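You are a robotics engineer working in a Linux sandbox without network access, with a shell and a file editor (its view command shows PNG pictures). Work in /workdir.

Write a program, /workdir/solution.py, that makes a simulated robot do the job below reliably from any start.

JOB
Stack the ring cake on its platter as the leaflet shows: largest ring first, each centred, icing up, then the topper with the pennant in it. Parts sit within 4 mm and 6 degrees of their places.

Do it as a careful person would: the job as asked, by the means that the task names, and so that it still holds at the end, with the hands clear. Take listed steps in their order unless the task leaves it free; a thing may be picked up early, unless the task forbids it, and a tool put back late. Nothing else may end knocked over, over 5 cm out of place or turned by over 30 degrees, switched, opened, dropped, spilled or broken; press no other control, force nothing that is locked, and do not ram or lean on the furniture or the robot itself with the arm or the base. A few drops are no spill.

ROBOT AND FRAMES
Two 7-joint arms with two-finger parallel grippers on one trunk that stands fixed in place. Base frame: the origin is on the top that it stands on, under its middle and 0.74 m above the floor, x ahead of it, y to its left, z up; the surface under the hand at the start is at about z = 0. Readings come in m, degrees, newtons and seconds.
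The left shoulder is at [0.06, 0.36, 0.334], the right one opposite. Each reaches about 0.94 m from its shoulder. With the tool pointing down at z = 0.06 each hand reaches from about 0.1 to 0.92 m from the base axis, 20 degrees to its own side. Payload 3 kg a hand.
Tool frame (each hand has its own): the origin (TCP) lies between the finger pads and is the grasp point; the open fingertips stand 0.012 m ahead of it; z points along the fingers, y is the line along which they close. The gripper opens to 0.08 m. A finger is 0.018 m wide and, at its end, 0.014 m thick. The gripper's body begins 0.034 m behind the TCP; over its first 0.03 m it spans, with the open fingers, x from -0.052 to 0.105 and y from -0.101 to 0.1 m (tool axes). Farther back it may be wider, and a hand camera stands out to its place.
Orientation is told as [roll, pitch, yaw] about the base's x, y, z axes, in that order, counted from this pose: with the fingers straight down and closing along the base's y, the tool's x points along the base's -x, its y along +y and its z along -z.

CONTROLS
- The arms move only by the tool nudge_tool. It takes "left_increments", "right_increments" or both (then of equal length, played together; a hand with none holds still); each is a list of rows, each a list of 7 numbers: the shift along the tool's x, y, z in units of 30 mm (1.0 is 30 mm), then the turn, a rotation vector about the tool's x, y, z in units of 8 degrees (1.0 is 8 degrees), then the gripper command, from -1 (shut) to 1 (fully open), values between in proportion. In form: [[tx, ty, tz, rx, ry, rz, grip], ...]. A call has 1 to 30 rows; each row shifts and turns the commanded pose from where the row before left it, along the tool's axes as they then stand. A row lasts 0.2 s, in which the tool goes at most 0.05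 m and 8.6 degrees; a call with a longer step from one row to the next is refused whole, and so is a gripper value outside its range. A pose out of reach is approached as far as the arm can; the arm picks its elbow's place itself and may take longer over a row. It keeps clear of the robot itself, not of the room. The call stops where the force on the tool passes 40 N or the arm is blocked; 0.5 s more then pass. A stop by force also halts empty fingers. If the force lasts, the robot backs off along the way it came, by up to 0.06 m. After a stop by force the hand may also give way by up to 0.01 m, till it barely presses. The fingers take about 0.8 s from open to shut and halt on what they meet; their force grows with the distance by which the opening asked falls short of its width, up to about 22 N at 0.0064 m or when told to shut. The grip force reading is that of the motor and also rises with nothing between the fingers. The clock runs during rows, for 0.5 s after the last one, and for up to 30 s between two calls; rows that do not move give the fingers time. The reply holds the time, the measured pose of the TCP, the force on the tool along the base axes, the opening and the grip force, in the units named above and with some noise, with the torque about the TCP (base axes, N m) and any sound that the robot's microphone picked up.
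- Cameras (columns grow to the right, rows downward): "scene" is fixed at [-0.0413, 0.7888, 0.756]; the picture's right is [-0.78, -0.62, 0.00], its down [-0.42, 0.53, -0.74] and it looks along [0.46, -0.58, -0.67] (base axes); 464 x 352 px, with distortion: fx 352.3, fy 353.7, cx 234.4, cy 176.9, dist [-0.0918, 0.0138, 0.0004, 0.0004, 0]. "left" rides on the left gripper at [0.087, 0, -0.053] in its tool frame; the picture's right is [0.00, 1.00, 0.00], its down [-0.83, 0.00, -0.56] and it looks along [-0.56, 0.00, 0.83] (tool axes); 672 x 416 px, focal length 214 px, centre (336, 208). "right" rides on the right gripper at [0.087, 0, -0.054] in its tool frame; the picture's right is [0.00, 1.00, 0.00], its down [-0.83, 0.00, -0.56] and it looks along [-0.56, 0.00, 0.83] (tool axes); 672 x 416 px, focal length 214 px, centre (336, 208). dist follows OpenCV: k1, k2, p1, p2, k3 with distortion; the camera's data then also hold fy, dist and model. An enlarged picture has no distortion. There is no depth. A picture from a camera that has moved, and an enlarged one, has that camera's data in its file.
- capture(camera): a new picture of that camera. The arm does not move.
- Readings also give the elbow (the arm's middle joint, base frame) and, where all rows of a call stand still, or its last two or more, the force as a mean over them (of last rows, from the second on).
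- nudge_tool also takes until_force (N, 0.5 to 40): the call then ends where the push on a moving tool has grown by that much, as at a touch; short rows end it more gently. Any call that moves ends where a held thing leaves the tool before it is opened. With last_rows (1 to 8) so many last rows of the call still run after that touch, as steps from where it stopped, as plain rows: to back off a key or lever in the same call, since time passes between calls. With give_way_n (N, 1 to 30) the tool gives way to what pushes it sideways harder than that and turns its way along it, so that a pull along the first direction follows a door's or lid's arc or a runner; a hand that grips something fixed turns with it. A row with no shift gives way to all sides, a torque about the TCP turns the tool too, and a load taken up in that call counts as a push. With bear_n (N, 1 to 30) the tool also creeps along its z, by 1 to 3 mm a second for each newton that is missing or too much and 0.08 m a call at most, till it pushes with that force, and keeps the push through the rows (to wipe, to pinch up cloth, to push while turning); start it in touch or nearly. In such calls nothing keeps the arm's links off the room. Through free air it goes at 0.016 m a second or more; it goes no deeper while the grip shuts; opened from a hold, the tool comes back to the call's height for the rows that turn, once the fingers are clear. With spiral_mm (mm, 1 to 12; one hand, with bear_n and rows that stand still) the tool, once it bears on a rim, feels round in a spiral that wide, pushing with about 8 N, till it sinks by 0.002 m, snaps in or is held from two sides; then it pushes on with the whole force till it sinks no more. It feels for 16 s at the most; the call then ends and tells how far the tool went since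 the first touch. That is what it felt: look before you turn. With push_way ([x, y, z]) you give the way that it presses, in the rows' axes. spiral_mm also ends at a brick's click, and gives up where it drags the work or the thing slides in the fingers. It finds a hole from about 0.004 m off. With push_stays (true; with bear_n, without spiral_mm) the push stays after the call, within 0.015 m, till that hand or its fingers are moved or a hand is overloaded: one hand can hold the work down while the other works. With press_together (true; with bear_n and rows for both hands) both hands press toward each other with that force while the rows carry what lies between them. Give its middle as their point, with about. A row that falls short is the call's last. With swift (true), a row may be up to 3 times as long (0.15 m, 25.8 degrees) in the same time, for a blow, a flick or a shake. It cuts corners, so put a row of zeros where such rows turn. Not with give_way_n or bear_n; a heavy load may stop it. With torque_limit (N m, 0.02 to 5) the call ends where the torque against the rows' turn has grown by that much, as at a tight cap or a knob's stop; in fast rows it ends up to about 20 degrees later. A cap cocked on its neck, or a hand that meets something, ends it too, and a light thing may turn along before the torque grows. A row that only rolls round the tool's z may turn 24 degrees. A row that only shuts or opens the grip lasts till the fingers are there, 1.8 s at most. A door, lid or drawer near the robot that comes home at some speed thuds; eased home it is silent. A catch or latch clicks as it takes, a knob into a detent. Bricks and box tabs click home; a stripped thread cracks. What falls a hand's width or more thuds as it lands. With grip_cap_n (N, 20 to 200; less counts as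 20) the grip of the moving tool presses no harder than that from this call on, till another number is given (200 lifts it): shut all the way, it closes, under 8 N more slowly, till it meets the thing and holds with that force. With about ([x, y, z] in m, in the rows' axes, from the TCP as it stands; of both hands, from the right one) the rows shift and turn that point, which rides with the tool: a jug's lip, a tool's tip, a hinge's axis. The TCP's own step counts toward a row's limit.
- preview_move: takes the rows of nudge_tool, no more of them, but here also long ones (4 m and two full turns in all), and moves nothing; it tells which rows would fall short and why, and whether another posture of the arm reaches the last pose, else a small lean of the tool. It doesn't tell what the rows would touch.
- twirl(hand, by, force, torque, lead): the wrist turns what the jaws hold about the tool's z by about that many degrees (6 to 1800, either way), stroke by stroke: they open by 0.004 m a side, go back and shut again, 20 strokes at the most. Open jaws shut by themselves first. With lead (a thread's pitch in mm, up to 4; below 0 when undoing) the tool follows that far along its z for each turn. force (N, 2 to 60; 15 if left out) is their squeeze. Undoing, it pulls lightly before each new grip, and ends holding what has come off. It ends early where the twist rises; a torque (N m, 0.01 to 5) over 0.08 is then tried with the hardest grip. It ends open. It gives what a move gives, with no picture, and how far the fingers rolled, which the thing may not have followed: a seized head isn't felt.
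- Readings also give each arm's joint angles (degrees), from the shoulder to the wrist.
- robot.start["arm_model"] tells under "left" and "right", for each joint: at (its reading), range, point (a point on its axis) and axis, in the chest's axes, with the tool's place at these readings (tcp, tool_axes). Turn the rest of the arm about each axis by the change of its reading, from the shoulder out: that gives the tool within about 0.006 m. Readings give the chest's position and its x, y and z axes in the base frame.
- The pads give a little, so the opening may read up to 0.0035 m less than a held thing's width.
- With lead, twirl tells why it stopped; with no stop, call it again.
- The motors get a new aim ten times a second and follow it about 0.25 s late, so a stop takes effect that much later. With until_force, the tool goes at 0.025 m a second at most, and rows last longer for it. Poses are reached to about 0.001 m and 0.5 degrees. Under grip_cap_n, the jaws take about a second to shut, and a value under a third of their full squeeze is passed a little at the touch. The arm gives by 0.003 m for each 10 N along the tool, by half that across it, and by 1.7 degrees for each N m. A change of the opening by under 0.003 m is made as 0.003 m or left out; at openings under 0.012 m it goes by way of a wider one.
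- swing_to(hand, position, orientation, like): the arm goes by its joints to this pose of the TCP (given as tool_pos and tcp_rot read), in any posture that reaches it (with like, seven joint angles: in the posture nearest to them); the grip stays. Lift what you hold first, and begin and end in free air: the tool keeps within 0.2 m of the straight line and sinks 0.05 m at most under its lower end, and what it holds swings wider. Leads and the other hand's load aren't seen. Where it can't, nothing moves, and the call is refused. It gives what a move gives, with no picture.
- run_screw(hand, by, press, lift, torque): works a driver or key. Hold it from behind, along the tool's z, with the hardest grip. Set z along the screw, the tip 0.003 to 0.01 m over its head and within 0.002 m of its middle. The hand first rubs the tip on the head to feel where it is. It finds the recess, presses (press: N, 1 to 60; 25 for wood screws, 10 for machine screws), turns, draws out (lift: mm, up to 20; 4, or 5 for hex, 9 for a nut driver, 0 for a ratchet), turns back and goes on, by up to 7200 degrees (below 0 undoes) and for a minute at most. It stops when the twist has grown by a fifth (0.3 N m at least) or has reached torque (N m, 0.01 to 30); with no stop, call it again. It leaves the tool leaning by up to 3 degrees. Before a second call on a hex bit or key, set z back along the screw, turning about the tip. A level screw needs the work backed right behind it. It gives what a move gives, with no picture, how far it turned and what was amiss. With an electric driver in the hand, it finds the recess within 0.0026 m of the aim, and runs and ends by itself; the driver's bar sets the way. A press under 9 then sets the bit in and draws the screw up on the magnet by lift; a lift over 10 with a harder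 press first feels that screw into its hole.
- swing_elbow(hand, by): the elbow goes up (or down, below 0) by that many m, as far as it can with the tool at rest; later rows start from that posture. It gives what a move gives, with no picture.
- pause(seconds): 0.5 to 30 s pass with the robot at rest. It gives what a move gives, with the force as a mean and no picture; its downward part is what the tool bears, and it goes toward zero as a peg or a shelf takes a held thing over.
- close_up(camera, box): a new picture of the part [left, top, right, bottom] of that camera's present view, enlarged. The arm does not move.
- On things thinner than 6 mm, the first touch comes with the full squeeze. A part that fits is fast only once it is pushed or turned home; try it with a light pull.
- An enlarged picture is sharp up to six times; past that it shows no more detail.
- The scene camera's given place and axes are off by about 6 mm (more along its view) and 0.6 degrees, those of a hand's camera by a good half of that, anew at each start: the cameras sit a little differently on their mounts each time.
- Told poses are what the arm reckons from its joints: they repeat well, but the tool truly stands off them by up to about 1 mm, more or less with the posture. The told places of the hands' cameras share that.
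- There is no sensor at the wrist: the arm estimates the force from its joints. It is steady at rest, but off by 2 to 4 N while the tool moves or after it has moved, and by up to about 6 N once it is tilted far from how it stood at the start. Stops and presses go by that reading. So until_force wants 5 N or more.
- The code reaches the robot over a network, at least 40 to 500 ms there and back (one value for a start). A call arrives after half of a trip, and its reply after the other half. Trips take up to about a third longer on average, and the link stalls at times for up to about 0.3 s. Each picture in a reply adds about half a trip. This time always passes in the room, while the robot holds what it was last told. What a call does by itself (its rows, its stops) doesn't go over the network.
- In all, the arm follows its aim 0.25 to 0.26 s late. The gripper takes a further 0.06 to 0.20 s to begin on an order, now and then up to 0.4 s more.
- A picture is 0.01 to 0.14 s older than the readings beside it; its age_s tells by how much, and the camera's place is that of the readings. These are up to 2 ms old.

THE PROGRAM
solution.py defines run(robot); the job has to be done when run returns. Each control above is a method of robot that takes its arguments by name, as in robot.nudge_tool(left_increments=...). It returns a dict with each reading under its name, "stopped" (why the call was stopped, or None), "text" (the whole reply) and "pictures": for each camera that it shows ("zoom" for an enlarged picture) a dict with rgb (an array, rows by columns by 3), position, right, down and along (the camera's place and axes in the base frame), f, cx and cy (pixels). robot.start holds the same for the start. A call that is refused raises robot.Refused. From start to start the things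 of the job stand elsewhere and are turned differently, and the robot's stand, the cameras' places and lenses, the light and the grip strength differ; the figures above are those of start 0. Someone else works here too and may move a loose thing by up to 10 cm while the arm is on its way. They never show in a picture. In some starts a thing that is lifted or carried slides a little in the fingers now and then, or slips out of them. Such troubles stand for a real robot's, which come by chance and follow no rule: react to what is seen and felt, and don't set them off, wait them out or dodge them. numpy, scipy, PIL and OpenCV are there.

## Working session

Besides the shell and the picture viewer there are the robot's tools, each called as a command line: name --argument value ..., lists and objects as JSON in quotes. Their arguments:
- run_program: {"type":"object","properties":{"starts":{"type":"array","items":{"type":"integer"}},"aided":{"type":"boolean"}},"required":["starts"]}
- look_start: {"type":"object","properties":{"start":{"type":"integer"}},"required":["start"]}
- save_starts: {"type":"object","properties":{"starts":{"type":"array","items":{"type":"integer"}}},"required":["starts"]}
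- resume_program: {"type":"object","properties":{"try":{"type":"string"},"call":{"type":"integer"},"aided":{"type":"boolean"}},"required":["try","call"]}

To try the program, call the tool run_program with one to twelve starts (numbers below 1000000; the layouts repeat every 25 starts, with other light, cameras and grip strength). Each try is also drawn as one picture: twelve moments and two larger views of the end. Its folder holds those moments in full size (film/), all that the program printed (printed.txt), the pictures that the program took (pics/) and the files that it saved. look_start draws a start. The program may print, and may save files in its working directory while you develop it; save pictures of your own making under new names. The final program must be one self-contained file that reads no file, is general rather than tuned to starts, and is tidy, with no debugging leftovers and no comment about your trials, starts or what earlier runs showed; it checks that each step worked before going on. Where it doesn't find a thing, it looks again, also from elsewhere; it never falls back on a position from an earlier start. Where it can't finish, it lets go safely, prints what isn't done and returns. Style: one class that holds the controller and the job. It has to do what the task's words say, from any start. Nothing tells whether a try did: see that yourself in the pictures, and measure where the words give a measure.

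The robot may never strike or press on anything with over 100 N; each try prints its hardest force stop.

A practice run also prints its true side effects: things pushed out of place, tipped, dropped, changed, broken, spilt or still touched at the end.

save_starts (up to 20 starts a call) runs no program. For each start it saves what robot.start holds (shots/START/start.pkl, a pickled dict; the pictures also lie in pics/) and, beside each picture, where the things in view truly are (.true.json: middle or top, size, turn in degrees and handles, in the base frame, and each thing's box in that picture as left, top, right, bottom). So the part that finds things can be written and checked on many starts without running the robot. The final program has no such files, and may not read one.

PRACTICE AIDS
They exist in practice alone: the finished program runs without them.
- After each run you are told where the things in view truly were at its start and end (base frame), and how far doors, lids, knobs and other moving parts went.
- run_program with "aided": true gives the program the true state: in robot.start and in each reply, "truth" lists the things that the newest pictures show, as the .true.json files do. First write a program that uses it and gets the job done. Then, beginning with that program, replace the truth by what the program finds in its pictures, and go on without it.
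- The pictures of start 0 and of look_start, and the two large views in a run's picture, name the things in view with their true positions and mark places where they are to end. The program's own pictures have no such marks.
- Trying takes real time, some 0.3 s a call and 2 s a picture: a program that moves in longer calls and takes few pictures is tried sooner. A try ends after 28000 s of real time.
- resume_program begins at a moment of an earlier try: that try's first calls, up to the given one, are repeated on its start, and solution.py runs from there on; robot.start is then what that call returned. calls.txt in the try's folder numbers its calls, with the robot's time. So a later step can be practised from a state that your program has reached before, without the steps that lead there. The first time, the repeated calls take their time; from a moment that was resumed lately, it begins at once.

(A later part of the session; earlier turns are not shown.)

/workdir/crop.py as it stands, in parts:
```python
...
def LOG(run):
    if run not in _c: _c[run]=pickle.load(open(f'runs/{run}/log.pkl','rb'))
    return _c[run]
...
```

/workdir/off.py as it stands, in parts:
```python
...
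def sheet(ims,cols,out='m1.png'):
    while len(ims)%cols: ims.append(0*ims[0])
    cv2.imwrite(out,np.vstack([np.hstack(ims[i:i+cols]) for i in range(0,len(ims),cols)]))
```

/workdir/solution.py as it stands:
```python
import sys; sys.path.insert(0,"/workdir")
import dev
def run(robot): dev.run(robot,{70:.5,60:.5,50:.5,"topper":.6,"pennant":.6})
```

run_program --starts '[61,62,63,64,57,58]' --aided true

```text
start 61: the program ran to its end; ended at 952 s after 660 calls; force stops 0; side effects: none; picture: runs/050_start61/film.png
truly, at the start (base frame, m): almond cake ring middle [0.44, -0.255, 0.012], turned -90.0 degrees; almond cake ring middle [0.445, -0.075, 0.012], turned -90.0 degrees; almond cake ring middle [0.45, 0.445, 0.012], turned -90.0 degrees; almond cake ring middle [0.285, 0.005, 0.012], turned -90.0 degrees; almond cake ring middle [0.31, 0.385, 0.012], turned -90.0 degrees; almond cake ring middle [0.295, -0.14, 0.012], turned -90.0 degrees; almond cake ring middle [0.29, -0.275, 0.012], turned -90.0 degrees; almond cake ring middle [0.47, 0.07, 0.012], turned -90.0 degrees; almond cake ring middle [0.465, 0.31, 0.012], turned -90.0 degrees; almond cake ring middle [0.33, 0.498, 0.012], turned -90.0 degrees; almond cake ring middle [0.44, -0.255, 0.012], turned -90.0 degrees; striped cake topper middle [0.485, 0.225, 0.029], turned -90.0 degrees; cake pennant middle [0.485, 0.14, 0.046], turned -90.0 degrees; ring cake leaflet middle [0.63, 0.095, 0.133], turned -90.0 degrees; yellow t-shirt middle [0.356, -0.425, 0.045], its own corners (two of the hem, then the upper outer ends) [[0.354, -0.488, 0.007], [0.351, -0.436, 0.006], [0.452, -0.369, 0.006], [0.273, -0.474, 0.006]], the middle of its top edge [0.38, -0.372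, 0.021], 16% lying open; pastry board middle [0.36, 0.095, 0.013], turned -90.0 degrees
truly, at the end (base frame, m): almond cake ring middle [0.298, 0.2, 0.032], turned -30.0 degrees; almond cake ring middle [0.299, 0.2, 0.045], turned -45.0 degrees; almond cake ring middle [0.3, 0.201, 0.058], turned -120.0 degrees; almond cake ring middle [0.299, 0.199, 0.071], turned -75.0 degrees; almond cake ring middle [0.3, 0.2, 0.084], turned -120.0 degrees; almond cake ring middle [0.3, 0.2, 0.097], turned -75.0 degrees; almond cake ring middle [0.299, 0.2, 0.11], turned -58.0 degrees; almond cake ring middle [0.3, 0.2, 0.123], turned -74.0 degrees; almond cake ring middle [0.299, 0.2, 0.136], turned -120.0 degrees; almond cake ring middle [0.3, 0.2, 0.149], turned -136.0 degrees; almond cake ring middle [0.298, 0.201, 0.162], turned -31.0 degrees; striped cake topper middle [0.656, 0.317, 0.015], turned -55.0 degrees; cake pennant middle [0.485, 0.14, 0.046], turned -90.0 degrees

start 62: the program ran to its end; ended at 799 s after 575 calls; force stops 0; side effects: none; picture: runs/050_start62/film.png
truly, at the start (base frame, m): almond cake ring middle [0.44, -0.205, 0.012], turned -90.0 degrees; almond cake ring middle [0.445, -0.025, 0.012], turned -90.0 degrees; almond cake ring middle [0.45, 0.495, 0.012], turned -90.0 degrees; almond cake ring middle [0.285, 0.055, 0.012], turned -90.0 degrees; almond cake ring middle [0.31, 0.435, 0.012], turned -90.0 degrees; almond cake ring middle [0.295, -0.09, 0.012], turned -90.0 degrees; almond cake ring middle [0.29, -0.225, 0.012], turned -90.0 degrees; almond cake ring middle [0.47, 0.12, 0.012], turned -90.0 degrees; almond cake ring middle [0.465, 0.36, 0.012], turned -90.0 degrees; almond cake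 ring middle [0.311, 0.574, 0.012], turned 35.0 degrees; almond cake ring middle [0.44, -0.205, 0.012], turned -90.0 degrees; striped cake topper middle [0.485, 0.275, 0.029], turned -90.0 degrees; cake pennant middle [0.485, 0.19, 0.046], turned -90.0 degrees; ring cake leaflet middle [0.63, 0.145, 0.133], turned -90.0 degrees; cake platter middle [0.3, 0.25, 0.015], turned -90.0 degrees; pastry board middle [0.36, 0.145, 0.013], turned -90.0 degrees
truly, at the end (base frame, m): almond cake ring middle [0.299, 0.25, 0.032], turned 10.0 degrees; almond cake ring middle [0.299, 0.249, 0.045], turned -65.0 degrees; almond cake ring middle [0.3, 0.251, 0.058], turned -140.0 degrees; almond cake ring middle [0.299, 0.249, 0.071], turned -95.0 degrees; almond cake ring middle [0.299, 0.25, 0.084], turned -140.0 degrees; almond cake ring middle [0.299, 0.25, 0.097], turned -65.0 degrees; almond cake ring middle [0.299, 0.25, 0.11], turned -80.0 degrees; almond cake ring middle [0.299, 0.251, 0.123], turned -66.0 degrees; almond cake ring middle [0.3, 0.249, 0.136], turned -111.0 degrees; almond cake ring middle [0.3, 0.25, 0.149], turned -37.0 degrees; almond cake ring middle [0.299, 0.251, 0.162], turned -52.0 degrees; striped cake topper middle [0.299, 0.251, 0.178], turned -85.0 degrees; cake pennant middle [0.316, 0.261, 0.215], turned 30.0 degrees

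start 63: the program ran to its end; ended at 890 s after 588 calls; force stops 0; side effects: none; picture: runs/050_start63/film.png
truly, at the start (base frame, m): almond cake ring middle [0.44, -0.205, 0.012], turned -90.0 degrees; almond cake ring middle [0.445, -0.025, 0.012], turned -90.0 degrees; almond cake ring middle [0.45, 0.495, 0.012], turned -90.0 degrees; almond cake ring middle [0.285, 0.055, 0.012], turned -90.0 degrees; almond cake ring middle [0.31, 0.435, 0.012], turned -90.0 degrees; almond cake ring middle [0.295, -0.09, 0.012], turned -90.0 degrees; almond cake ring middle [0.29, -0.225, 0.012], turned -90.0 degrees; almond cake ring middle [0.47, 0.12, 0.012], turned -90.0 degrees; almond cake ring middle [0.465, 0.36, 0.012], turned -90.0 degrees; almond cake ring middle [0.324, 0.582, 0.012], turned -152.0 degrees; almond cake ring middle [0.44, -0.205, 0.012], turned -90.0 degrees; striped cake topper middle [0.485, 0.275, 0.029], turned -90.0 degrees; cake pennant middle [0.485, 0.19, 0.046], turned -90.0 degrees; ring cake leaflet middle [0.63, 0.145, 0.133], turned -90.0 degrees; pastry board middle [0.36, 0.145, 0.013], turned -90.0 degrees; cake platter middle [0.3, 0.25, 0.015], turned -90.0 degrees
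truly, at the end (base frame, m): almond cake ring middle [0.3, 0.251, 0.032], turned 10.0 degrees; almond cake ring middle [0.299, 0.249, 0.045], turned -66.0 degrees; almond cake ring middle [0.299, 0.25, 0.058], turned -141.0 degrees; almond cake ring middle [0.3, 0.25, 0.071], turned -96.0 degrees; almond cake ring middle [0.299, 0.25, 0.084], turned -141.0 degrees; almond cake ring middle [0.3, 0.25, 0.097], turned -66.0 degrees; almond cake ring middle [0.299, 0.249, 0.11], turned -81.0 degrees; almond cake ring middle [0.299, 0.251, 0.123], turned -66.0 degrees; almond cake ring middle [0.299, 0.25, 0.136], turned -111.0 degrees; almond cake ring middle [0.3, 0.249, 0.149], turned 143.0 degrees; almond cake ring middle [0.3, 0.25, 0.162], turned -52.0 degrees; striped cake topper middle [0.3, 0.25, 0.178], turned -73.0 degrees; cake pennant middle [0.317, 0.261, 0.215], turned 33.0 degrees

start 64: the program ran to its end; ended at 632 s after 454 calls; force stops 0; side effects: none; picture: runs/050_start64/film.png
truly, at the start (base frame, m): almond cake ring middle [0.44, -0.205, 0.012], turned -90.0 degrees; almond cake ring middle [0.445, -0.025, 0.012], turned -90.0 degrees; almond cake ring middle [0.483, 0.487, 0.012], turned -97.0 degrees; almond cake ring middle [0.285, 0.055, 0.012], turned -90.0 degrees; almond cake ring middle [0.31, 0.435, 0.012], turned -90.0 degrees; almond cake ring middle [0.295, -0.09, 0.012], turned -90.0 degrees; almond cake ring middle [0.29, -0.225, 0.012], turned -90.0 degrees; almond cake ring middle [0.47, 0.12, 0.012], turned -90.0 degrees; almond cake ring middle [0.465, 0.36, 0.012], turned -90.0 degrees; almond cake ring middle [0.33, 0.548, 0.012], turned -90.0 degrees; almond cake ring middle [0.44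, -0.205, 0.012], turned -90.0 degrees; striped cake topper middle [0.485, 0.275, 0.029], turned -90.0 degrees; cake pennant middle [0.485, 0.19, 0.046], turned -90.0 degrees; ring cake leaflet middle [0.634, 0.15, 0.133], turned -90.0 degrees; pastry board middle [0.36, 0.145, 0.013], turned -90.0 degrees; yellow t-shirt middle [0.356, -0.375, 0.045], its own corners (two of the hem, then the upper outer ends) [[0.354, -0.438, 0.007], [0.351, -0.386, 0.006], [0.452, -0.319, 0.006], [0.273, -0.424, 0.006]], the middle of its top edge [0.38, -0.322, 0.021], 16% lying open
truly, at the end (base frame, m): almond cake ring middle [0.299, 0.251, 0.032], turned 9.0 degrees; almond cake ring middle [0.299, 0.25, 0.045], turned -36.0 degrees; almond cake ring middle [0.299, 0.25, 0.058], turned -141.0 degrees; almond cake ring middle [0.299, 0.25, 0.071], turned -96.0 degrees; almond cake ring middle [0.299, 0.25, 0.084], turned -141.0 degrees; almond cake ring middle [0.3, 0.249, 0.097], turned -66.0 degrees; almond cake ring middle [0.299, 0.25, 0.11], turned -81.0 degrees; almond cake ring middle [0.3, 0.251, 0.123], turned -66.0 degrees; almond cake ring middle [0.3, 0.25, 0.136], turned -111.0 degrees; almond cake ring middle [0.3, 0.249, 0.149], turned -159.0 degrees; almond cake ring middle [0.299, 0.25, 0.162], turned -83.0 degrees; striped cake topper middle [0.3, 0.249, 0.178], turned -82.0 degrees; cake pennant middle [0.3, 0.229, 0.215], turned -89.0 degrees

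start 57: the program ran to its end; ended at 1048 s after 654 calls; force stops 0; side effects: none; picture: runs/050_start57/film.png
truly, at the start (base frame, m): almond cake ring middle [0.44, -0.205, 0.012], turned -90.0 degrees; almond cake ring middle [0.445, -0.025, 0.012], turned -90.0 degrees; almond cake ring middle [0.511, 0.494, 0.012], turned -79.0 degrees; almond cake ring middle [0.285, 0.055, 0.012], turned -90.0 degrees; almond cake ring middle [0.31, 0.435, 0.012], turned -90.0 degrees; almond cake ring middle [0.295, -0.09, 0.012], turned -90.0 degrees; almond cake ring middle [0.271, -0.213, 0.012], turned -117.0 degrees; almond cake ring middle [0.47, 0.12, 0.012], turned -90.0 degrees; almond cake ring middle [0.46, 0.348, 0.012], turned -172.0 degrees; almond cake ring middle [0.338, 0.576, 0.012], turned -93.0 degrees; almond cake ring middle [0.44, -0.205, 0.012], turned -90.0 degrees; striped cake topper middle [0.485, 0.275, 0.029], turned -90.0 degrees; cake pennant middle [0.485, 0.19, 0.046], turned -90.0 degrees; ring cake leaflet middle [0.63, 0.145, 0.133], turned -90.0 degrees; cake platter middle [0.3, 0.25, 0.015], turned -90.0 degrees; pastry board middle [0.36, 0.145, 0.013], turned -90.0 degrees
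truly, at the end (base frame, m): almond cake ring middle [0.299, 0.25, 0.032], turned 10.0 degrees; almond cake ring middle [0.298, 0.249, 0.045], turned -65.0 degrees; almond cake ring middle [0.299, 0.25, 0.058], turned -111.0 degrees; almond cake ring middle [0.298, 0.249, 0.071], turned -96.0 degrees; almond cake ring middle [0.299, 0.25, 0.084], turned -141.0 degrees; almond cake ring middle [0.299, 0.25, 0.097], turned -66.0 degrees; almond cake ring middle [0.298, 0.25, 0.11], turned -111.0 degrees; almond cake ring middle [0.298, 0.249, 0.123], turned -66.0 degrees; almond cake ring middle [0.3, 0.251, 0.136], turned -165.0 degrees; almond cake ring middle [0.3, 0.25, 0.149], turned -151.0 degrees; almond cake ring middle [0.299, 0.251, 0.162], turned -75.0 degrees; striped cake topper middle [0.299, 0.25, 0.178], turned -83.0 degrees; cake pennant middle [0.282, 0.24, 0.215], turned -149.0 degrees

start 58: the program ran to its end; ended at 870 s after 651 calls; force stops 0; side effects: none; picture: runs/050_start58/film.png
truly, at the start (base frame, m): almond cake ring middle [0.44, -0.205, 0.012], turned -90.0 degrees; almond cake ring middle [0.445, -0.025, 0.012], turned -90.0 degrees; almond cake ring middle [0.458, 0.482, 0.012], turned 89.0 degrees; almond cake ring middle [0.285, 0.055, 0.012], turned -90.0 degrees; almond cake ring middle [0.31, 0.435, 0.012], turned -90.0 degrees; almond cake ring middle [0.295, -0.09, 0.012], turned -90.0 degrees; almond cake ring middle [0.281, -0.21, 0.012], turned 179.0 degrees; almond cake ring middle [0.47, 0.12, 0.012], turned -90.0 degrees; almond cake ring middle [0.465, 0.36, 0.012], turned -90.0 degrees; almond cake ring middle [0.33, 0.548, 0.012], turned -90.0 degrees; almond cake ring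 middle [0.44, -0.205, 0.012], turned -90.0 degrees; striped cake topper middle [0.485, 0.275, 0.029], turned -90.0 degrees; cake pennant middle [0.485, 0.19, 0.046], turned -90.0 degrees; ring cake leaflet middle [0.63, 0.145, 0.133], turned -90.0 degrees; cake platter middle [0.3, 0.25, 0.015], turned -90.0 degrees; pastry board middle [0.36, 0.145, 0.013], turned -90.0 degrees
truly, at the end (base frame, m): almond cake ring middle [0.3, 0.248, 0.032], turned 0.0 degrees; almond cake ring middle [0.3, 0.249, 0.045], turned -45.0 degrees; almond cake ring middle [0.3, 0.251, 0.058], turned 60.0 degrees; almond cake ring middle [0.3, 0.25, 0.071], turned -75.0 degrees; almond cake ring middle [0.3, 0.25, 0.084], turned -120.0 degrees; almond cake ring middle [0.301, 0.249, 0.097], turned -75.0 degrees; almond cake ring middle [0.3, 0.249, 0.11], turned -149.0 degrees; almond cake ring middle [0.299, 0.249, 0.123], turned -75.0 degrees; almond cake ring middle [0.3, 0.251, 0.136], turned -90.0 degrees; almond cake ring middle [0.299, 0.251, 0.149], turned -162.0 degrees; almond cake ring middle [0.301, 0.249, 0.162], turned -59.0 degrees; striped cake topper middle [0.301, 0.25, 0.178], turned 54.0 degrees; cake pennant middle [0.301, 0.229, 0.215], turned -89.0 degrees
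```

```bash
cd /workdir; for d in runs/050_*; do echo "== $d"; grep -E "INJECT|DETOUR|SWEEP|REFUSED|Not in|Error|TURN.*FAIL|HOLE.*FAIL|SPOT.*False" $d/out.txt | cut -c1-130 | uniq -c -w 22 | head -14; done
```

```text
== runs/050_start57
      1    INJECT 70 [0.2998, 0.2494, 0.1658] call 304
      1    INJECT 50 [0.3449, 0.1036, 0.1076] call 438
      1    INJECT topper [0.4829, 0.2752, 0.0826] call 504
      1    INJECT pennant [0.4028, 0.2274, 0.1851] call 562
      1 DETOUR pennant ('right', ([0.398, 0.168, 0.019], 177, 0), ([0.358, -0.005, 0.019], 35, 0)) 913.5 592
== runs/050_start58
      1    INJECT topper [0.3915, 0.2615, 0.1652] call 518
      1 DETOUR topper ('left', ([0.445, 0.259, 0.025], -118, 12), ([0.361, -0.005, 0.025], -35, 12)) 709.9 550
      1    INJECT topper [0.3613, -0.005, 0.0553] call 562
      1    REFUSED swing_to {'hand': 'right', 'position': [0.2559703199618086, 0.20482386212299622, 0.32], 'orientation': [0.0, 20.0000000
      1    INJECT pennant [0.3, 0.2506, 0.2815] call 625
== runs/050_start61
      1    INJECT 70 [0.2998, 0.1981, 0.1584] call 323
      1    INJECT 60 [0.3012, 0.1984, 0.1803] call 364
      1    INJECT 60 [0.3497, 0.3621, 0.1252] call 429
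      1    INJECT topper [0.3249, 0.2041, 0.2181] call 530
     11    SPOT topper False 0.29 [0.656, 0.317, 0.015] tilt 100 yaw -55.0 553
      1 Not in place: topper, pennant
== runs/050_start62
      1    INJECT 70 [0.4253, 0.3309, 0.1105] call 304
      1    INJECT 60 [0.3123, 0.5473, 0.0505] call 381
      1    INJECT topper [0.2994, 0.2497, 0.2118] call 481
      1    INJECT pennant [0.3237, 0.2455, 0.2904] call 509
== runs/050_start63
      1    INJECT 60 [0.3197, 0.4989, 0.0504] call 336
      1    INJECT topper [0.485, 0.276, 0.0827] call 436
      1    INJECT pennant [0.4043, 0.2273, 0.1845] call 494
      1 DETOUR pennant ('right', ([0.406, 0.164, 0.018], 117, 0), ([0.359, -0.006, 0.018], -175, 0)) 768.0 524
      1    INJECT pennant [0.3678, 0.0268, 0.049] call 538
== runs/050_start64
```

```bash
cd /workdir; cat > t43.py <<'EOF'
from crop import *
run='050_start61'; L=LOG(run); ims=[]
for i,e in enumerate(L):
    if i>535 and e['m']=='capture' and e['tag'].startswith('find'): ims.append(e['pictures'][e['hand']]['rgb'][...,::-1].copy()); print(i,e['pictures'][e['hand']]['position'])
sheet(ims[:4],2)
EOF
python t43.py; cat slips.py | head -30
```

```text
553 [0.2983 0.2004 0.3596]
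559 [0.3593 0.0948 0.3606]
563 [0.526  0.2866 0.2507]
567 [0.527  0.1474 0.2508]
573 [0.3606 0.3745 0.3599]
577 [0.5273 0.3045 0.25  ]
581 [0.5271 0.1649 0.2496]
587 [ 0.3599 -0.1852  0.3604]
593 [0.2801 0.2349 0.3595]
597 [0.5228 0.2968 0.25  ]
601 [0.5229 0.1566 0.2498]
607 [ 0.2798 -0.0458  0.3602]
616 [0.3598 0.0949 0.3605]
620 [0.5256 0.2861 0.2505]
624 [0.5262 0.1469 0.2506]
630 [0.3601 0.3743 0.3599]
634 [0.5277 0.3044 0.25  ]
638 [0.5277 0.1636 0.2496]
644 [ 0.3601 -0.1851  0.3605]
650 [0.2803 0.2349 0.3595]
656 [ 0.2797 -0.0453  0.3609]
import pickle,sys,glob,numpy as np,collections
F=collections.defaultdict(list)
for f in sorted(glob.glob('runs/0*_start*/log.pkl')):
    if not sys.argv[1]<=f[5:8]<=sys.argv[2]: continue
    try: L=pickle.load(open(f,'rb'))
    except Exception as e: continue
    L=[e for e in L if 'r' in e and 'time' in e['r'] and 'T' in e]
    for a,e,n in zip(L,L[1:],L[2:]):
        k=e.get('held'); r=e['r']
        if k is None or k not in e['T']: continue
        c=np.array(e['T'][k]['centre']); h=min(('left','right'),key=lambda h:np.linalg.norm(c-r[h+'_tool_pos']))
        g=lambda x:(x['r'][h+'_gripper_width'],x['r'][h+'_gripper_force'])
        if 'left the tool' in (r.get('stopped') or ''): print(f[5:-8],k,h[0],'z %.3f'%r[h+'_tool_pos'][2],'pitch',round(r[h+'_tcp_rot'][1]),g(a),g(e),g(n),r['stopped'][11:16],'dz %.0f'%((c[2]-r[h+'_tool_pos'][2])*1000))
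        if k in(50,60,70) and abs(g(e)[0]-k/1000+.005)<.002 and abs(c[2]-r[h+'_tool_pos'][2])<.03: F[k].append(g(e)[1])
for k in F: print(k,len(F[k]),np.percentile(F[k],[0,5,25,50,75,95,100]))
```

View /workdir/m1.png

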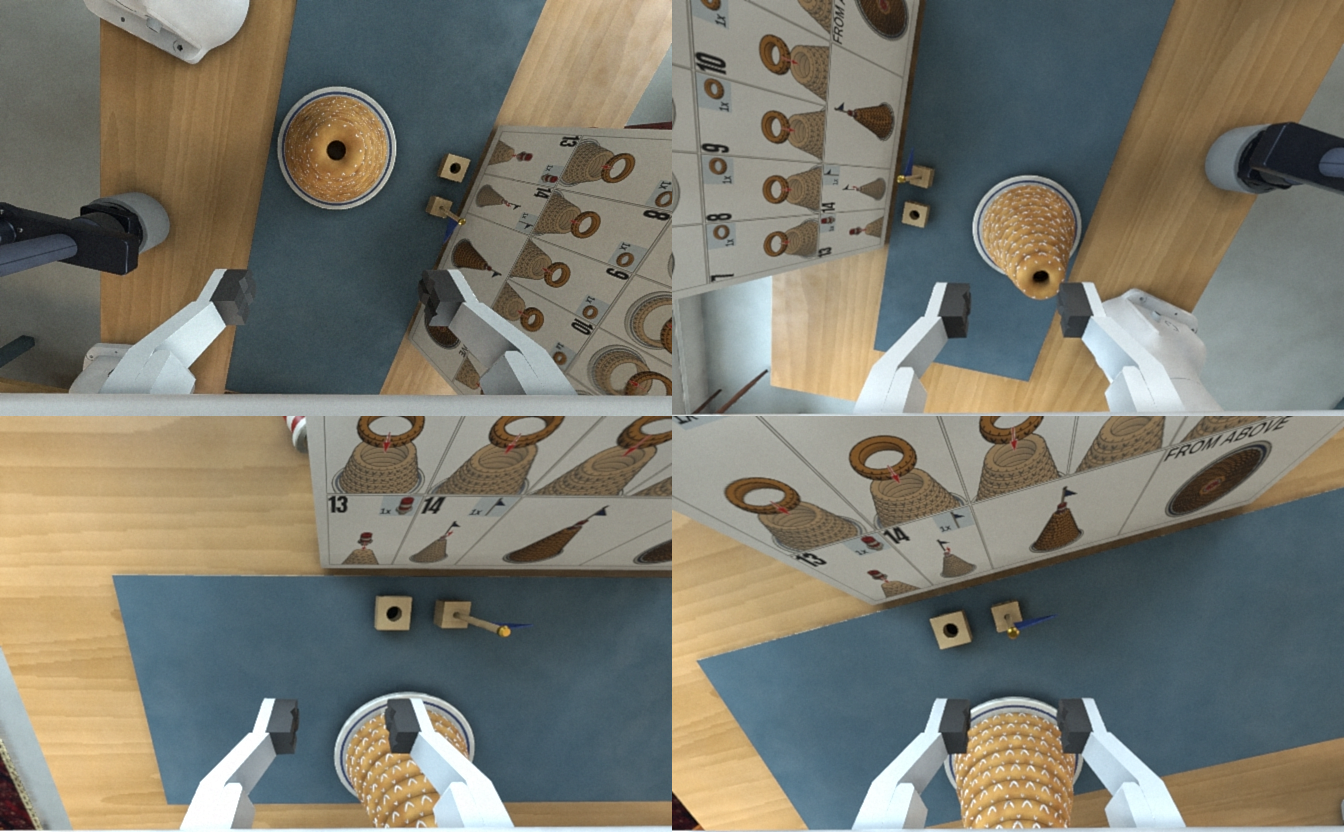

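```bash
cd /workdir; cp job.py solution.py; cp job.py job_v7.py
```

```text
(no output)
```

run_program --starts '[200,201,202,203,204,205,206,207,208,209]'

```text
start 200: the program ran to its end; ended at 570 s after 446 calls; force stops 0; side effects: none; picture: runs/051_start200/film.png
truly, at the start (base frame, m): almond cake ring middle [0.44, -0.205, 0.012], turned -90.0 degrees; almond cake ring middle [0.445, -0.025, 0.012], turned -90.0 degrees; almond cake ring middle [0.45, 0.495, 0.012], turned -90.0 degrees; almond cake ring middle [0.285, 0.055, 0.012], turned -90.0 degrees; almond cake ring middle [0.31, 0.435, 0.012], turned -90.0 degrees; almond cake ring middle [0.295, -0.09, 0.012], turned -90.0 degrees; almond cake ring middle [0.306, -0.211, 0.012], turned 1.0 degrees; almond cake ring middle [0.47, 0.12, 0.012], turned -90.0 degrees; almond cake ring middle [0.465, 0.36, 0.012], turned -90.0 degrees; almond cake ring middle [0.33, 0.548, 0.012], turned -90.0 degrees; almond cake ring middle [0.44, -0.205, 0.012], turned -90.0 degrees; striped cake topper middle [0.485, 0.275, 0.029], turned -90.0 degrees; cake pennant middle [0.485, 0.19, 0.046], turned -90.0 degrees; ring cake leaflet middle [0.63, 0.145, 0.133], turned -90.0 degrees; cake platter middle [0.3, 0.25, 0.015], turned -90.0 degrees; pastry board middle [0.36, 0.145, 0.013], turned -90.0 degrees
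truly, at the end (base frame, m): almond cake ring middle [0.3, 0.25, 0.149], turned -159.0 degrees; almond cake ring middle [0.3, 0.25, 0.162], turned -83.0 degrees; striped cake topper middle [0.301, 0.25, 0.178], turned -88.0 degrees; cake pennant middle [0.301, 0.23, 0.215], turned -87.0 degrees
The cake is stacked, with topper and pennant.

start 201: the program ran to its end; ended at 582 s after 451 calls; force stops 0; side effects: none; picture: runs/051_start201/film.png
truly, at the start (base frame, m): almond cake ring middle [0.44, -0.205, 0.012], turned -90.0 degrees; almond cake ring middle [0.445, -0.025, 0.012], turned -90.0 degrees; almond cake ring middle [0.45, 0.495, 0.012], turned -90.0 degrees; almond cake ring middle [0.285, 0.055, 0.012], turned -90.0 degrees; almond cake ring middle [0.31, 0.435, 0.012], turned -90.0 degrees; almond cake ring middle [0.295, -0.09, 0.012], turned -90.0 degrees; almond cake ring middle [0.274, -0.222, 0.012], turned 20.0 degrees; almond cake ring middle [0.47, 0.12, 0.012], turned -90.0 degrees; almond cake ring middle [0.446, 0.347, 0.012], turned -2.0 degrees; almond cake ring middle [0.33, 0.548, 0.012], turned -90.0 degrees; almond cake ring middle [0.44, -0.205, 0.012], turned -90.0 degrees; striped cake topper middle [0.485, 0.275, 0.029], turned -90.0 degrees; cake pennant middle [0.485, 0.19, 0.046], turned -90.0 degrees; ring cake leaflet middle [0.63, 0.145, 0.133], turned -90.0 degrees; cake platter middle [0.3, 0.25, 0.015], turned -90.0 degrees; pastry board middle [0.36, 0.145, 0.013], turned -90.0 degrees
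truly, at the end (base frame, m): almond cake ring middle [0.3, 0.247, 0.032], turned 10.0 degrees; almond cake ring middle [0.301, 0.248, 0.045], turned -65.0 degrees; almond cake ring middle [0.3, 0.249, 0.058], turned -140.0 degrees; almond cake ring middle [0.3, 0.248, 0.071], turned -95.0 degrees; almond cake ring middle [0.3, 0.25, 0.084], turned -140.0 degrees; almond cake ring middle [0.301, 0.249, 0.097], turned -65.0 degrees; almond cake ring middle [0.301, 0.248, 0.11], turned 41.0 degrees; almond cake ring middle [0.3, 0.249, 0.123], turned -63.0 degrees; almond cake ring middle [0.3, 0.251, 0.136], turned -18.0 degrees; almond cake ring middle [0.299, 0.251, 0.149], turned -154.0 degrees; almond cake ring middle [0.301, 0.249, 0.162], turned -50.0 degrees; striped cake topper middle [0.301, 0.25, 0.178], turned -84.0 degrees; cake pennant middle [0.301, 0.229, 0.215], turned -91.0 degrees
The cake is stacked, with topper and pennant.

start 202: the program ran to its end; ended at 687 s after 444 calls; force stops 0; side effects: none; picture: runs/051_start202/film.png
truly, at the start (base frame, m): almond cake ring middle [0.44, -0.205, 0.012], turned -90.0 degrees; almond cake ring middle [0.445, -0.025, 0.012], turned -90.0 degrees; almond cake ring middle [0.45, 0.495, 0.012], turned -90.0 degrees; almond cake ring middle [0.285, 0.055, 0.012], turned -90.0 degrees; almond cake ring middle [0.31, 0.435, 0.012], turned -90.0 degrees; almond cake ring middle [0.295, -0.09, 0.012], turned -90.0 degrees; almond cake ring middle [0.29, -0.225, 0.012], turned -90.0 degrees; almond cake ring middle [0.47, 0.12, 0.012], turned -90.0 degrees; almond cake ring middle [0.448, 0.346, 0.012], turned 7.0 degrees; almond cake ring middle [0.33, 0.548, 0.012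], turned -90.0 degrees; almond cake ring middle [0.44, -0.205, 0.012], turned -90.0 degrees; striped cake topper middle [0.485, 0.275, 0.029], turned -90.0 degrees; cake pennant middle [0.485, 0.19, 0.046], turned -90.0 degrees; ring cake leaflet middle [0.63, 0.145, 0.133], turned -90.0 degrees; cake platter middle [0.3, 0.25, 0.015], turned -90.0 degrees; pastry board middle [0.36, 0.145, 0.013], turned -90.0 degrees
truly, at the end (base frame, m): almond cake ring middle [0.3, 0.248, 0.032], turned 10.0 degrees; almond cake ring middle [0.301, 0.248, 0.045], turned -65.0 degrees; almond cake ring middle [0.299, 0.25, 0.058], turned -140.0 degrees; almond cake ring middle [0.301, 0.249, 0.071], turned -95.0 degrees; almond cake ring middle [0.3, 0.25, 0.084], turned -140.0 degrees; almond cake ring middle [0.302, 0.25, 0.097], turned -65.0 degrees; almond cake ring middle [0.301, 0.249, 0.11], turned -80.0 degrees; almond cake ring middle [0.301, 0.249, 0.123], turned -66.0 degrees; almond cake ring middle [0.3, 0.25, 0.136], turned -21.0 degrees; almond cake ring middle [0.299, 0.25, 0.149], turned -157.0 degrees; almond cake ring middle [0.3, 0.248, 0.162], turned -81.0 degrees; striped cake topper middle [0.3, 0.249, 0.178], turned -89.0 degrees; cake pennant middle [0.298, 0.229, 0.215], turned -94.0 degrees
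The cake is stacked, with topper and pennant.

start 203: the program ran to its end; ended at 557 s after 429 calls; force stops 0; side effects: none; picture: runs/051_start203/film.png
truly, at the start (base frame, m): almond cake ring middle [0.44, -0.255, 0.012], turned -90.0 degrees; almond cake ring middle [0.445, -0.075, 0.012], turned -90.0 degrees; almond cake ring middle [0.45, 0.445, 0.012], turned -90.0 degrees; almond cake ring middle [0.285, 0.005, 0.012], turned -90.0 degrees; almond cake ring middle [0.31, 0.385, 0.012], turned -90.0 degrees; almond cake ring middle [0.295, -0.14, 0.012], turned -90.0 degrees; almond cake ring middle [0.273, -0.269, 0.012], turned -35.0 degrees; almond cake ring middle [0.47, 0.07, 0.012], turned -90.0 degrees; almond cake ring middle [0.465, 0.31, 0.012], turned -90.0 degrees; almond cake ring middle [0.33, 0.498, 0.012], turned -90.0 degrees; almond cake ring middle [0.44, -0.255, 0.012], turned -90.0 degrees; striped cake topper middle [0.485, 0.225, 0.029], turned -90.0 degrees; cake pennant middle [0.485, 0.14, 0.046], turned -90.0 degrees; ring cake leaflet middle [0.63, 0.095, 0.133], turned -90.0 degrees
truly, at the end (base frame, m): almond cake ring middle [0.299, 0.199, 0.032], turned -30.0 degrees; almond cake ring middle [0.3, 0.198, 0.045], turned -45.0 degrees; almond cake ring middle [0.299, 0.2, 0.058], turned -150.0 degrees; almond cake ring middle [0.301, 0.199, 0.071], turned -75.0 degrees; almond cake ring middle [0.3, 0.199, 0.084], turned -120.0 degrees; almond cake ring middle [0.3, 0.2, 0.097], turned -75.0 degrees; almond cake ring middle [0.3, 0.201, 0.11], turned 1.0 degrees; almond cake ring middle [0.3, 0.2, 0.123], turned -75.0 degrees; almond cake ring middle [0.3, 0.2, 0.136], turned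 -120.0 degrees; almond cake ring middle [0.299, 0.2, 0.149], turned -135.0 degrees; almond cake ring middle [0.3, 0.2, 0.162], turned -31.0 degrees; striped cake topper middle [0.3, 0.2, 0.178], turned -89.0 degrees; cake pennant middle [0.299, 0.18, 0.215], turned -91.0 degrees
The cake is stacked, with topper and pennant.

start 204: the program ran to its end; ended at 716 s after 431 calls; force stops 0; side effects: none; picture: runs/051_start204/film.png
truly, at the start (base frame, m): almond cake ring middle [0.44, -0.255, 0.012], turned -90.0 degrees; almond cake ring middle [0.445, -0.075, 0.012], turned -90.0 degrees; almond cake ring middle [0.506, 0.445, 0.012], turned 73.0 degrees; almond cake ring middle [0.285, 0.005, 0.012], turned -90.0 degrees; almond cake ring middle [0.31, 0.385, 0.012], turned -90.0 degrees; almond cake ring middle [0.295, -0.14, 0.012], turned -90.0 degrees; almond cake ring middle [0.293, -0.257, 0.012], turned -88.0 degrees; almond cake ring middle [0.47, 0.07, 0.012], turned -90.0 degrees; almond cake ring middle [0.465, 0.31, 0.012], turned -90.0 degrees; almond cake ring middle [0.33, 0.498, 0.012], turned -90.0 degrees; almond cake ring middle [0.44, -0.255, 0.012], turned -90.0 degrees; striped cake topper middle [0.485, 0.225, 0.029], turned -90.0 degrees; cake pennant middle [0.485, 0.14, 0.046], turned -90.0 degrees; ring cake leaflet middle [0.63, 0.095, 0.133], turned -90.0 degrees; cake platter middle [0.3, 0.2, 0.015], turned -90.0 degrees; pastry board middle [0.36, 0.095, 0.013], turned -90.0 degrees
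truly, at the end (base frame, m): almond cake ring middle [0.3, 0.201, 0.032], turned -30.0 degrees; almond cake ring middle [0.3, 0.2, 0.045], turned -45.0 degrees; almond cake ring middle [0.3, 0.201, 0.058], turned 30.0 degrees; almond cake ring middle [0.3, 0.2, 0.071], turned -75.0 degrees; almond cake ring middle [0.3, 0.2, 0.084], turned -120.0 degrees; almond cake ring middle [0.299, 0.199, 0.097], turned -74.0 degrees; almond cake ring middle [0.299, 0.2, 0.11], turned -59.0 degrees; almond cake ring middle [0.3, 0.2, 0.123], turned -75.0 degrees; almond cake ring middle [0.3, 0.2, 0.136], turned -121.0 degrees; almond cake ring middle [0.299, 0.2, 0.149], turned -137.0 degrees; almond cake ring middle [0.299, 0.199, 0.162], turned -33.0 degrees; striped cake topper middle [0.3, 0.2, 0.178], turned -89.0 degrees; cake pennant middle [0.3, 0.18, 0.215], turned -90.0 degrees
The cake is stacked, with topper and pennant.

start 205: the program ran to its end; ended at 745 s after 430 calls; force stops 0; side effects: none; picture: runs/051_start205/film.png
truly, at the start (base frame, m): almond cake ring middle [0.44, -0.205, 0.012], turned -90.0 degrees; almond cake ring middle [0.445, -0.025, 0.012], turned -90.0 degrees; almond cake ring middle [0.45, 0.495, 0.012], turned -90.0 degrees; almond cake ring middle [0.285, 0.055, 0.012], turned -90.0 degrees; almond cake ring middle [0.31, 0.435, 0.012], turned -90.0 degrees; almond cake ring middle [0.295, -0.09, 0.012], turned -90.0 degrees; almond cake ring middle [0.29, -0.225, 0.012], turned -90.0 degrees; almond cake ring middle [0.47, 0.12, 0.012], turned -90.0 degrees; almond cake ring middle [0.457, 0.351, 0.012], turned 117.0 degrees; almond cake ring middle [0.314, 0.541, 0.012], turned 102.0 degrees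; almond cake ring middle [0.44, -0.205, 0.012], turned -90.0 degrees; striped cake topper middle [0.485, 0.275, 0.029], turned -90.0 degrees; cake pennant middle [0.485, 0.19, 0.046], turned -90.0 degrees; ring cake leaflet middle [0.63, 0.145, 0.133], turned -90.0 degrees; cake platter middle [0.3, 0.25, 0.015], turned -90.0 degrees; pastry board middle [0.36, 0.145, 0.013], turned -90.0 degrees
truly, at the end (base frame, m): almond cake ring middle [0.3, 0.25, 0.032], turned 10.0 degrees; almond cake ring middle [0.299, 0.249, 0.045], turned -66.0 degrees; almond cake ring middle [0.299, 0.25, 0.058], turned -141.0 degrees; almond cake ring middle [0.3, 0.249, 0.071], turned -96.0 degrees; almond cake ring middle [0.3, 0.249, 0.084], turned -141.0 degrees; almond cake ring middle [0.3, 0.25, 0.097], turned -66.0 degrees; almond cake ring middle [0.3, 0.25, 0.11], turned -80.0 degrees; almond cake ring middle [0.299, 0.25, 0.123], turned -65.0 degrees; almond cake ring middle [0.3, 0.25, 0.136], turned 99.0 degrees; almond cake ring middle [0.3, 0.249, 0.149], turned 53.0 degrees; almond cake ring middle [0.299, 0.25, 0.162], turned -81.0 degrees; striped cake topper middle [0.299, 0.249, 0.178], turned -83.0 degrees; cake pennant middle [0.299, 0.229, 0.215], turned -88.0 degrees
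The cake is stacked, with topper and pennant.

start 206: the program ran to its end; ended at 781 s after 473 calls; force stops 0; side effects: none; picture: runs/051_start206/film.png
truly, at the start (base frame, m): almond cake ring middle [0.44, -0.205, 0.012], turned -90.0 degrees; almond cake ring middle [0.445, -0.025, 0.012], turned -90.0 degrees; almond cake ring middle [0.45, 0.495, 0.012], turned -90.0 degrees; almond cake ring middle [0.285, 0.055, 0.012], turned -90.0 degrees; almond cake ring middle [0.31, 0.435, 0.012], turned -90.0 degrees; almond cake ring middle [0.295, -0.09, 0.012], turned -90.0 degrees; almond cake ring middle [0.29, -0.225, 0.012], turned -90.0 degrees; almond cake ring middle [0.47, 0.12, 0.012], turned -90.0 degrees; almond cake ring middle [0.465, 0.36, 0.012], turned -90.0 degrees; almond cake ring middle [0.33, 0.548, 0.012], turned -90.0 degrees; almond cake ring middle [0.44, -0.205, 0.012], turned -90.0 degrees; striped cake topper middle [0.485, 0.275, 0.029], turned -90.0 degrees; cake pennant middle [0.485, 0.19, 0.046], turned -90.0 degrees; ring cake leaflet middle [0.635, 0.153, 0.133], turned -90.0 degrees; cake platter middle [0.3, 0.25, 0.015], turned -90.0 degrees
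truly, at the end (base frame, m): almond cake ring middle [0.301, 0.248, 0.032], turned 9.0 degrees; almond cake ring middle [0.3, 0.251, 0.149], turned -157.0 degrees; almond cake ring middle [0.299, 0.249, 0.162], turned -81.0 degrees; striped cake topper middle [0.3, 0.25, 0.178], turned -88.0 degrees; cake pennant middle [0.299, 0.229, 0.215], turned -90.0 degrees
The cake is stacked, with topper and pennant.

start 207: the program ran to its end; ended at 608 s after 429 calls; force stops 0; side effects: none; picture: runs/051_start207/film.png
truly, at the start (base frame, m): almond cake ring middle [0.44, -0.205, 0.012], turned -90.0 degrees; almond cake ring middle [0.445, -0.025, 0.012], turned -90.0 degrees; almond cake ring middle [0.511, 0.494, 0.012], turned -79.0 degrees; almond cake ring middle [0.285, 0.055, 0.012], turned -90.0 degrees; almond cake ring middle [0.31, 0.435, 0.012], turned -90.0 degrees; almond cake ring middle [0.295, -0.09, 0.012], turned -90.0 degrees; almond cake ring middle [0.271, -0.213, 0.012], turned -117.0 degrees; almond cake ring middle [0.47, 0.12, 0.012], turned -90.0 degrees; almond cake ring middle [0.46, 0.348, 0.012], turned -172.0 degrees; almond cake ring middle [0.338, 0.576, 0.012], turned -93.0 degrees; almond cake ring middle [0.44, -0.205, 0.012], turned -90.0 degrees; striped cake topper middle [0.485, 0.275, 0.029], turned -90.0 degrees; cake pennant middle [0.485, 0.19, 0.046], turned -90.0 degrees; ring cake leaflet middle [0.63, 0.145, 0.133], turned -90.0 degrees; pastry board middle [0.36, 0.145, 0.013], turned -90.0 degrees; cake platter middle [0.3, 0.25, 0.015], turned -90.0 degrees
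truly, at the end (base frame, m): almond cake ring middle [0.3, 0.249, 0.032], turned 10.0 degrees; almond cake ring middle [0.3, 0.249, 0.045], turned -65.0 degrees; almond cake ring middle [0.299, 0.25, 0.058], turned -110.0 degrees; almond cake ring middle [0.3, 0.25, 0.071], turned -95.0 degrees; almond cake ring middle [0.299, 0.25, 0.084], turned -140.0 degrees; almond cake ring middle [0.301, 0.249, 0.097], turned -65.0 degrees; almond cake ring middle [0.299, 0.249, 0.11], turned -110.0 degrees; almond cake ring middle [0.3, 0.251, 0.123], turned -65.0 degrees; almond cake ring middle [0.299, 0.25, 0.136], turned -169.0 degrees; almond cake ring middle [0.299, 0.25, 0.149], turned -155.0 degrees; almond cake ring middle [0.301, 0.25, 0.162], turned -51.0 degrees; striped cake topper middle [0.3, 0.25, 0.178], turned -89.0 degrees; cake pennant middle [0.3, 0.229, 0.215], turned -90.0 degrees
The cake is stacked, with topper and pennant.

start 208: the program ran to its end; ended at 665 s after 450 calls; force stops 0; side effects: none; picture: runs/051_start208/film.png
truly, at the start (base frame, m): almond cake ring middle [0.44, -0.205, 0.012], turned -90.0 degrees; almond cake ring middle [0.445, -0.025, 0.012], turned -90.0 degrees; almond cake ring middle [0.458, 0.482, 0.012], turned 89.0 degrees; almond cake ring middle [0.285, 0.055, 0.012], turned -90.0 degrees; almond cake ring middle [0.31, 0.435, 0.012], turned -90.0 degrees; almond cake ring middle [0.295, -0.09, 0.012], turned -90.0 degrees; almond cake ring middle [0.281, -0.21, 0.012], turned 179.0 degrees; almond cake ring middle [0.47, 0.12, 0.012], turned -90.0 degrees; almond cake ring middle [0.465, 0.36, 0.012], turned -90.0 degrees; almond cake ring middle [0.33, 0.548, 0.012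], turned -90.0 degrees; almond cake ring middle [0.44, -0.205, 0.012], turned -90.0 degrees; striped cake topper middle [0.485, 0.275, 0.029], turned -90.0 degrees; cake pennant middle [0.485, 0.19, 0.046], turned -90.0 degrees; ring cake leaflet middle [0.63, 0.145, 0.133], turned -90.0 degrees; cake platter middle [0.3, 0.25, 0.015], turned -90.0 degrees; pastry board middle [0.36, 0.145, 0.013], turned -90.0 degrees
truly, at the end (base frame, m): almond cake ring middle [0.3, 0.25, 0.032], turned 10.0 degrees; almond cake ring middle [0.299, 0.249, 0.045], turned -65.0 degrees; almond cake ring middle [0.299, 0.25, 0.058], turned 40.0 degrees; almond cake ring middle [0.3, 0.249, 0.071], turned -95.0 degrees; almond cake ring middle [0.299, 0.25, 0.084], turned -140.0 degrees; almond cake ring middle [0.301, 0.25, 0.097], turned -65.0 degrees; almond cake ring middle [0.3, 0.25, 0.11], turned -170.0 degrees; almond cake ring middle [0.3, 0.25, 0.123], turned -65.0 degrees; almond cake ring middle [0.299, 0.25, 0.136], turned -111.0 degrees; almond cake ring middle [0.299, 0.25, 0.149], turned -157.0 degrees; almond cake ring middle [0.299, 0.25, 0.162], turned -81.0 degrees; striped cake topper middle [0.3, 0.25, 0.178], turned -89.0 degrees; cake pennant middle [0.3, 0.23, 0.215], turned -88.0 degrees
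The cake is stacked, with topper and pennant.

start 209: the program ran to its end; ended at 699 s after 428 calls; force stops 0; side effects: none; picture: runs/051_start209/film.png
truly, at the start (base frame, m): almond cake ring middle [0.44, -0.255, 0.012], turned -90.0 degrees; almond cake ring middle [0.445, -0.075, 0.012], turned -90.0 degrees; almond cake ring middle [0.51, 0.436, 0.012], turned 178.0 degrees; almond cake ring middle [0.285, 0.005, 0.012], turned -90.0 degrees; almond cake ring middle [0.31, 0.385, 0.012], turned -90.0 degrees; almond cake ring middle [0.295, -0.14, 0.012], turned -90.0 degrees; almond cake ring middle [0.29, -0.275, 0.012], turned -90.0 degrees; almond cake ring middle [0.47, 0.07, 0.012], turned -90.0 degrees; almond cake ring middle [0.465, 0.31, 0.012], turned -90.0 degrees; almond cake ring middle [0.33, 0.498, 0.012], turned -90.0 degrees; almond cake ring middle [0.44, -0.255, 0.012], turned -90.0 degrees; striped cake topper middle [0.485, 0.225, 0.029], turned -90.0 degrees; cake pennant middle [0.485, 0.14, 0.046], turned -90.0 degrees; cake platter middle [0.3, 0.2, 0.015], turned -90.0 degrees; ring cake leaflet middle [0.63, 0.095, 0.133], turned -90.0 degrees; pastry board middle [0.36, 0.095, 0.013], turned -90.0 degrees
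truly, at the end (base frame, m): almond cake ring middle [0.299, 0.199, 0.032], turned -30.0 degrees; almond cake ring middle [0.3, 0.199, 0.045], turned -47.0 degrees; almond cake ring middle [0.3, 0.201, 0.058], turned 119.0 degrees; almond cake ring middle [0.301, 0.2, 0.071], turned -76.0 degrees; almond cake ring middle [0.3, 0.2, 0.084], turned -121.0 degrees; almond cake ring middle [0.3, 0.199, 0.097], turned -75.0 degrees; almond cake ring middle [0.301, 0.199, 0.11], turned -60.0 degrees; almond cake ring middle [0.3, 0.2, 0.123], turned -75.0 degrees; almond cake ring middle [0.301, 0.201, 0.136], turned -120.0 degrees; almond cake ring middle [0.3, 0.2, 0.149], turned -136.0 degrees; almond cake ring middle [0.301, 0.199, 0.162], turned -32.0 degrees; striped cake topper middle [0.302, 0.199, 0.178], turned -82.0 degrees; cake pennant middle [0.301, 0.179, 0.215], turned -91.0 degrees
The cake is stacked, with topper and pennant.
```

```bash
cd /workdir; cat pv.py | head -20; ls runs/051_start200/pics | tail -24 | tr '\n' ' '; cat runs/051_start200/printed.txt; cat $(ls runs/051_start200/pics/*.json | tail -1)
```

```text
"""views from the pics folder of an unaided run"""
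from t17 import *
import os
def pview(j,f,opening=.08,hand=None):
    J=json.load(open(f+'.json')); J['rgb']=cv2.imread(f+'.png')[...,::-1]; hand=hand or f.split('_')[-1]
    v=j.view(hand,J); c=j.camera[hand]; v.tool=v.eye@np.linalg.inv(j.mount[hand])@np.linalg.inv(c.eye)@c.tool; v.opening=opening; return v
def psurvey(run):
    k=int(run.split('start')[1]); j=RingCake(SimpleNamespace(start=pickle.load(open(f'shots/{k%25 if os.path.exists(f"shots/{k%25}") else 0}/start.pkl','rb'))))
    fs=[f[:-4] for f in sorted(glob.glob(f'runs/{run}/pics/*.png')) if '/000_' not in f]; it=iter(fs)
    j.travel=lambda h,p:True; j.look=lambda h:pview(j,next(it)); j.survey(); return j,list(it)
454_zoom.json 454_zoom.png 455_right.json 455_right.png 463_right.json 463_right.png 467_zoom.json 467_zoom.png 469_zoom.json 469_zoom.png 475_right.json 475_right.png 477_zoom.json 477_zoom.png 478_zoom.json 478_zoom.png 480_zoom.json 480_zoom.png 481_zoom.json 481_zoom.png 486_zoom.json 486_zoom.png 487_zoom.json 487_zoom.png The cake is stacked, with topper and pennant.
{"position": [0.4743, 0.424, 0.2947], "right": [0.7089, -0.7053, 0.0019], "down": [-0.2304, -0.229, 0.9458], "along": [-0.6666, -0.6709, -0.3249], "f": 749.3, "cx": 343.0, "cy": 157.6, "age_s": 0.038}
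```

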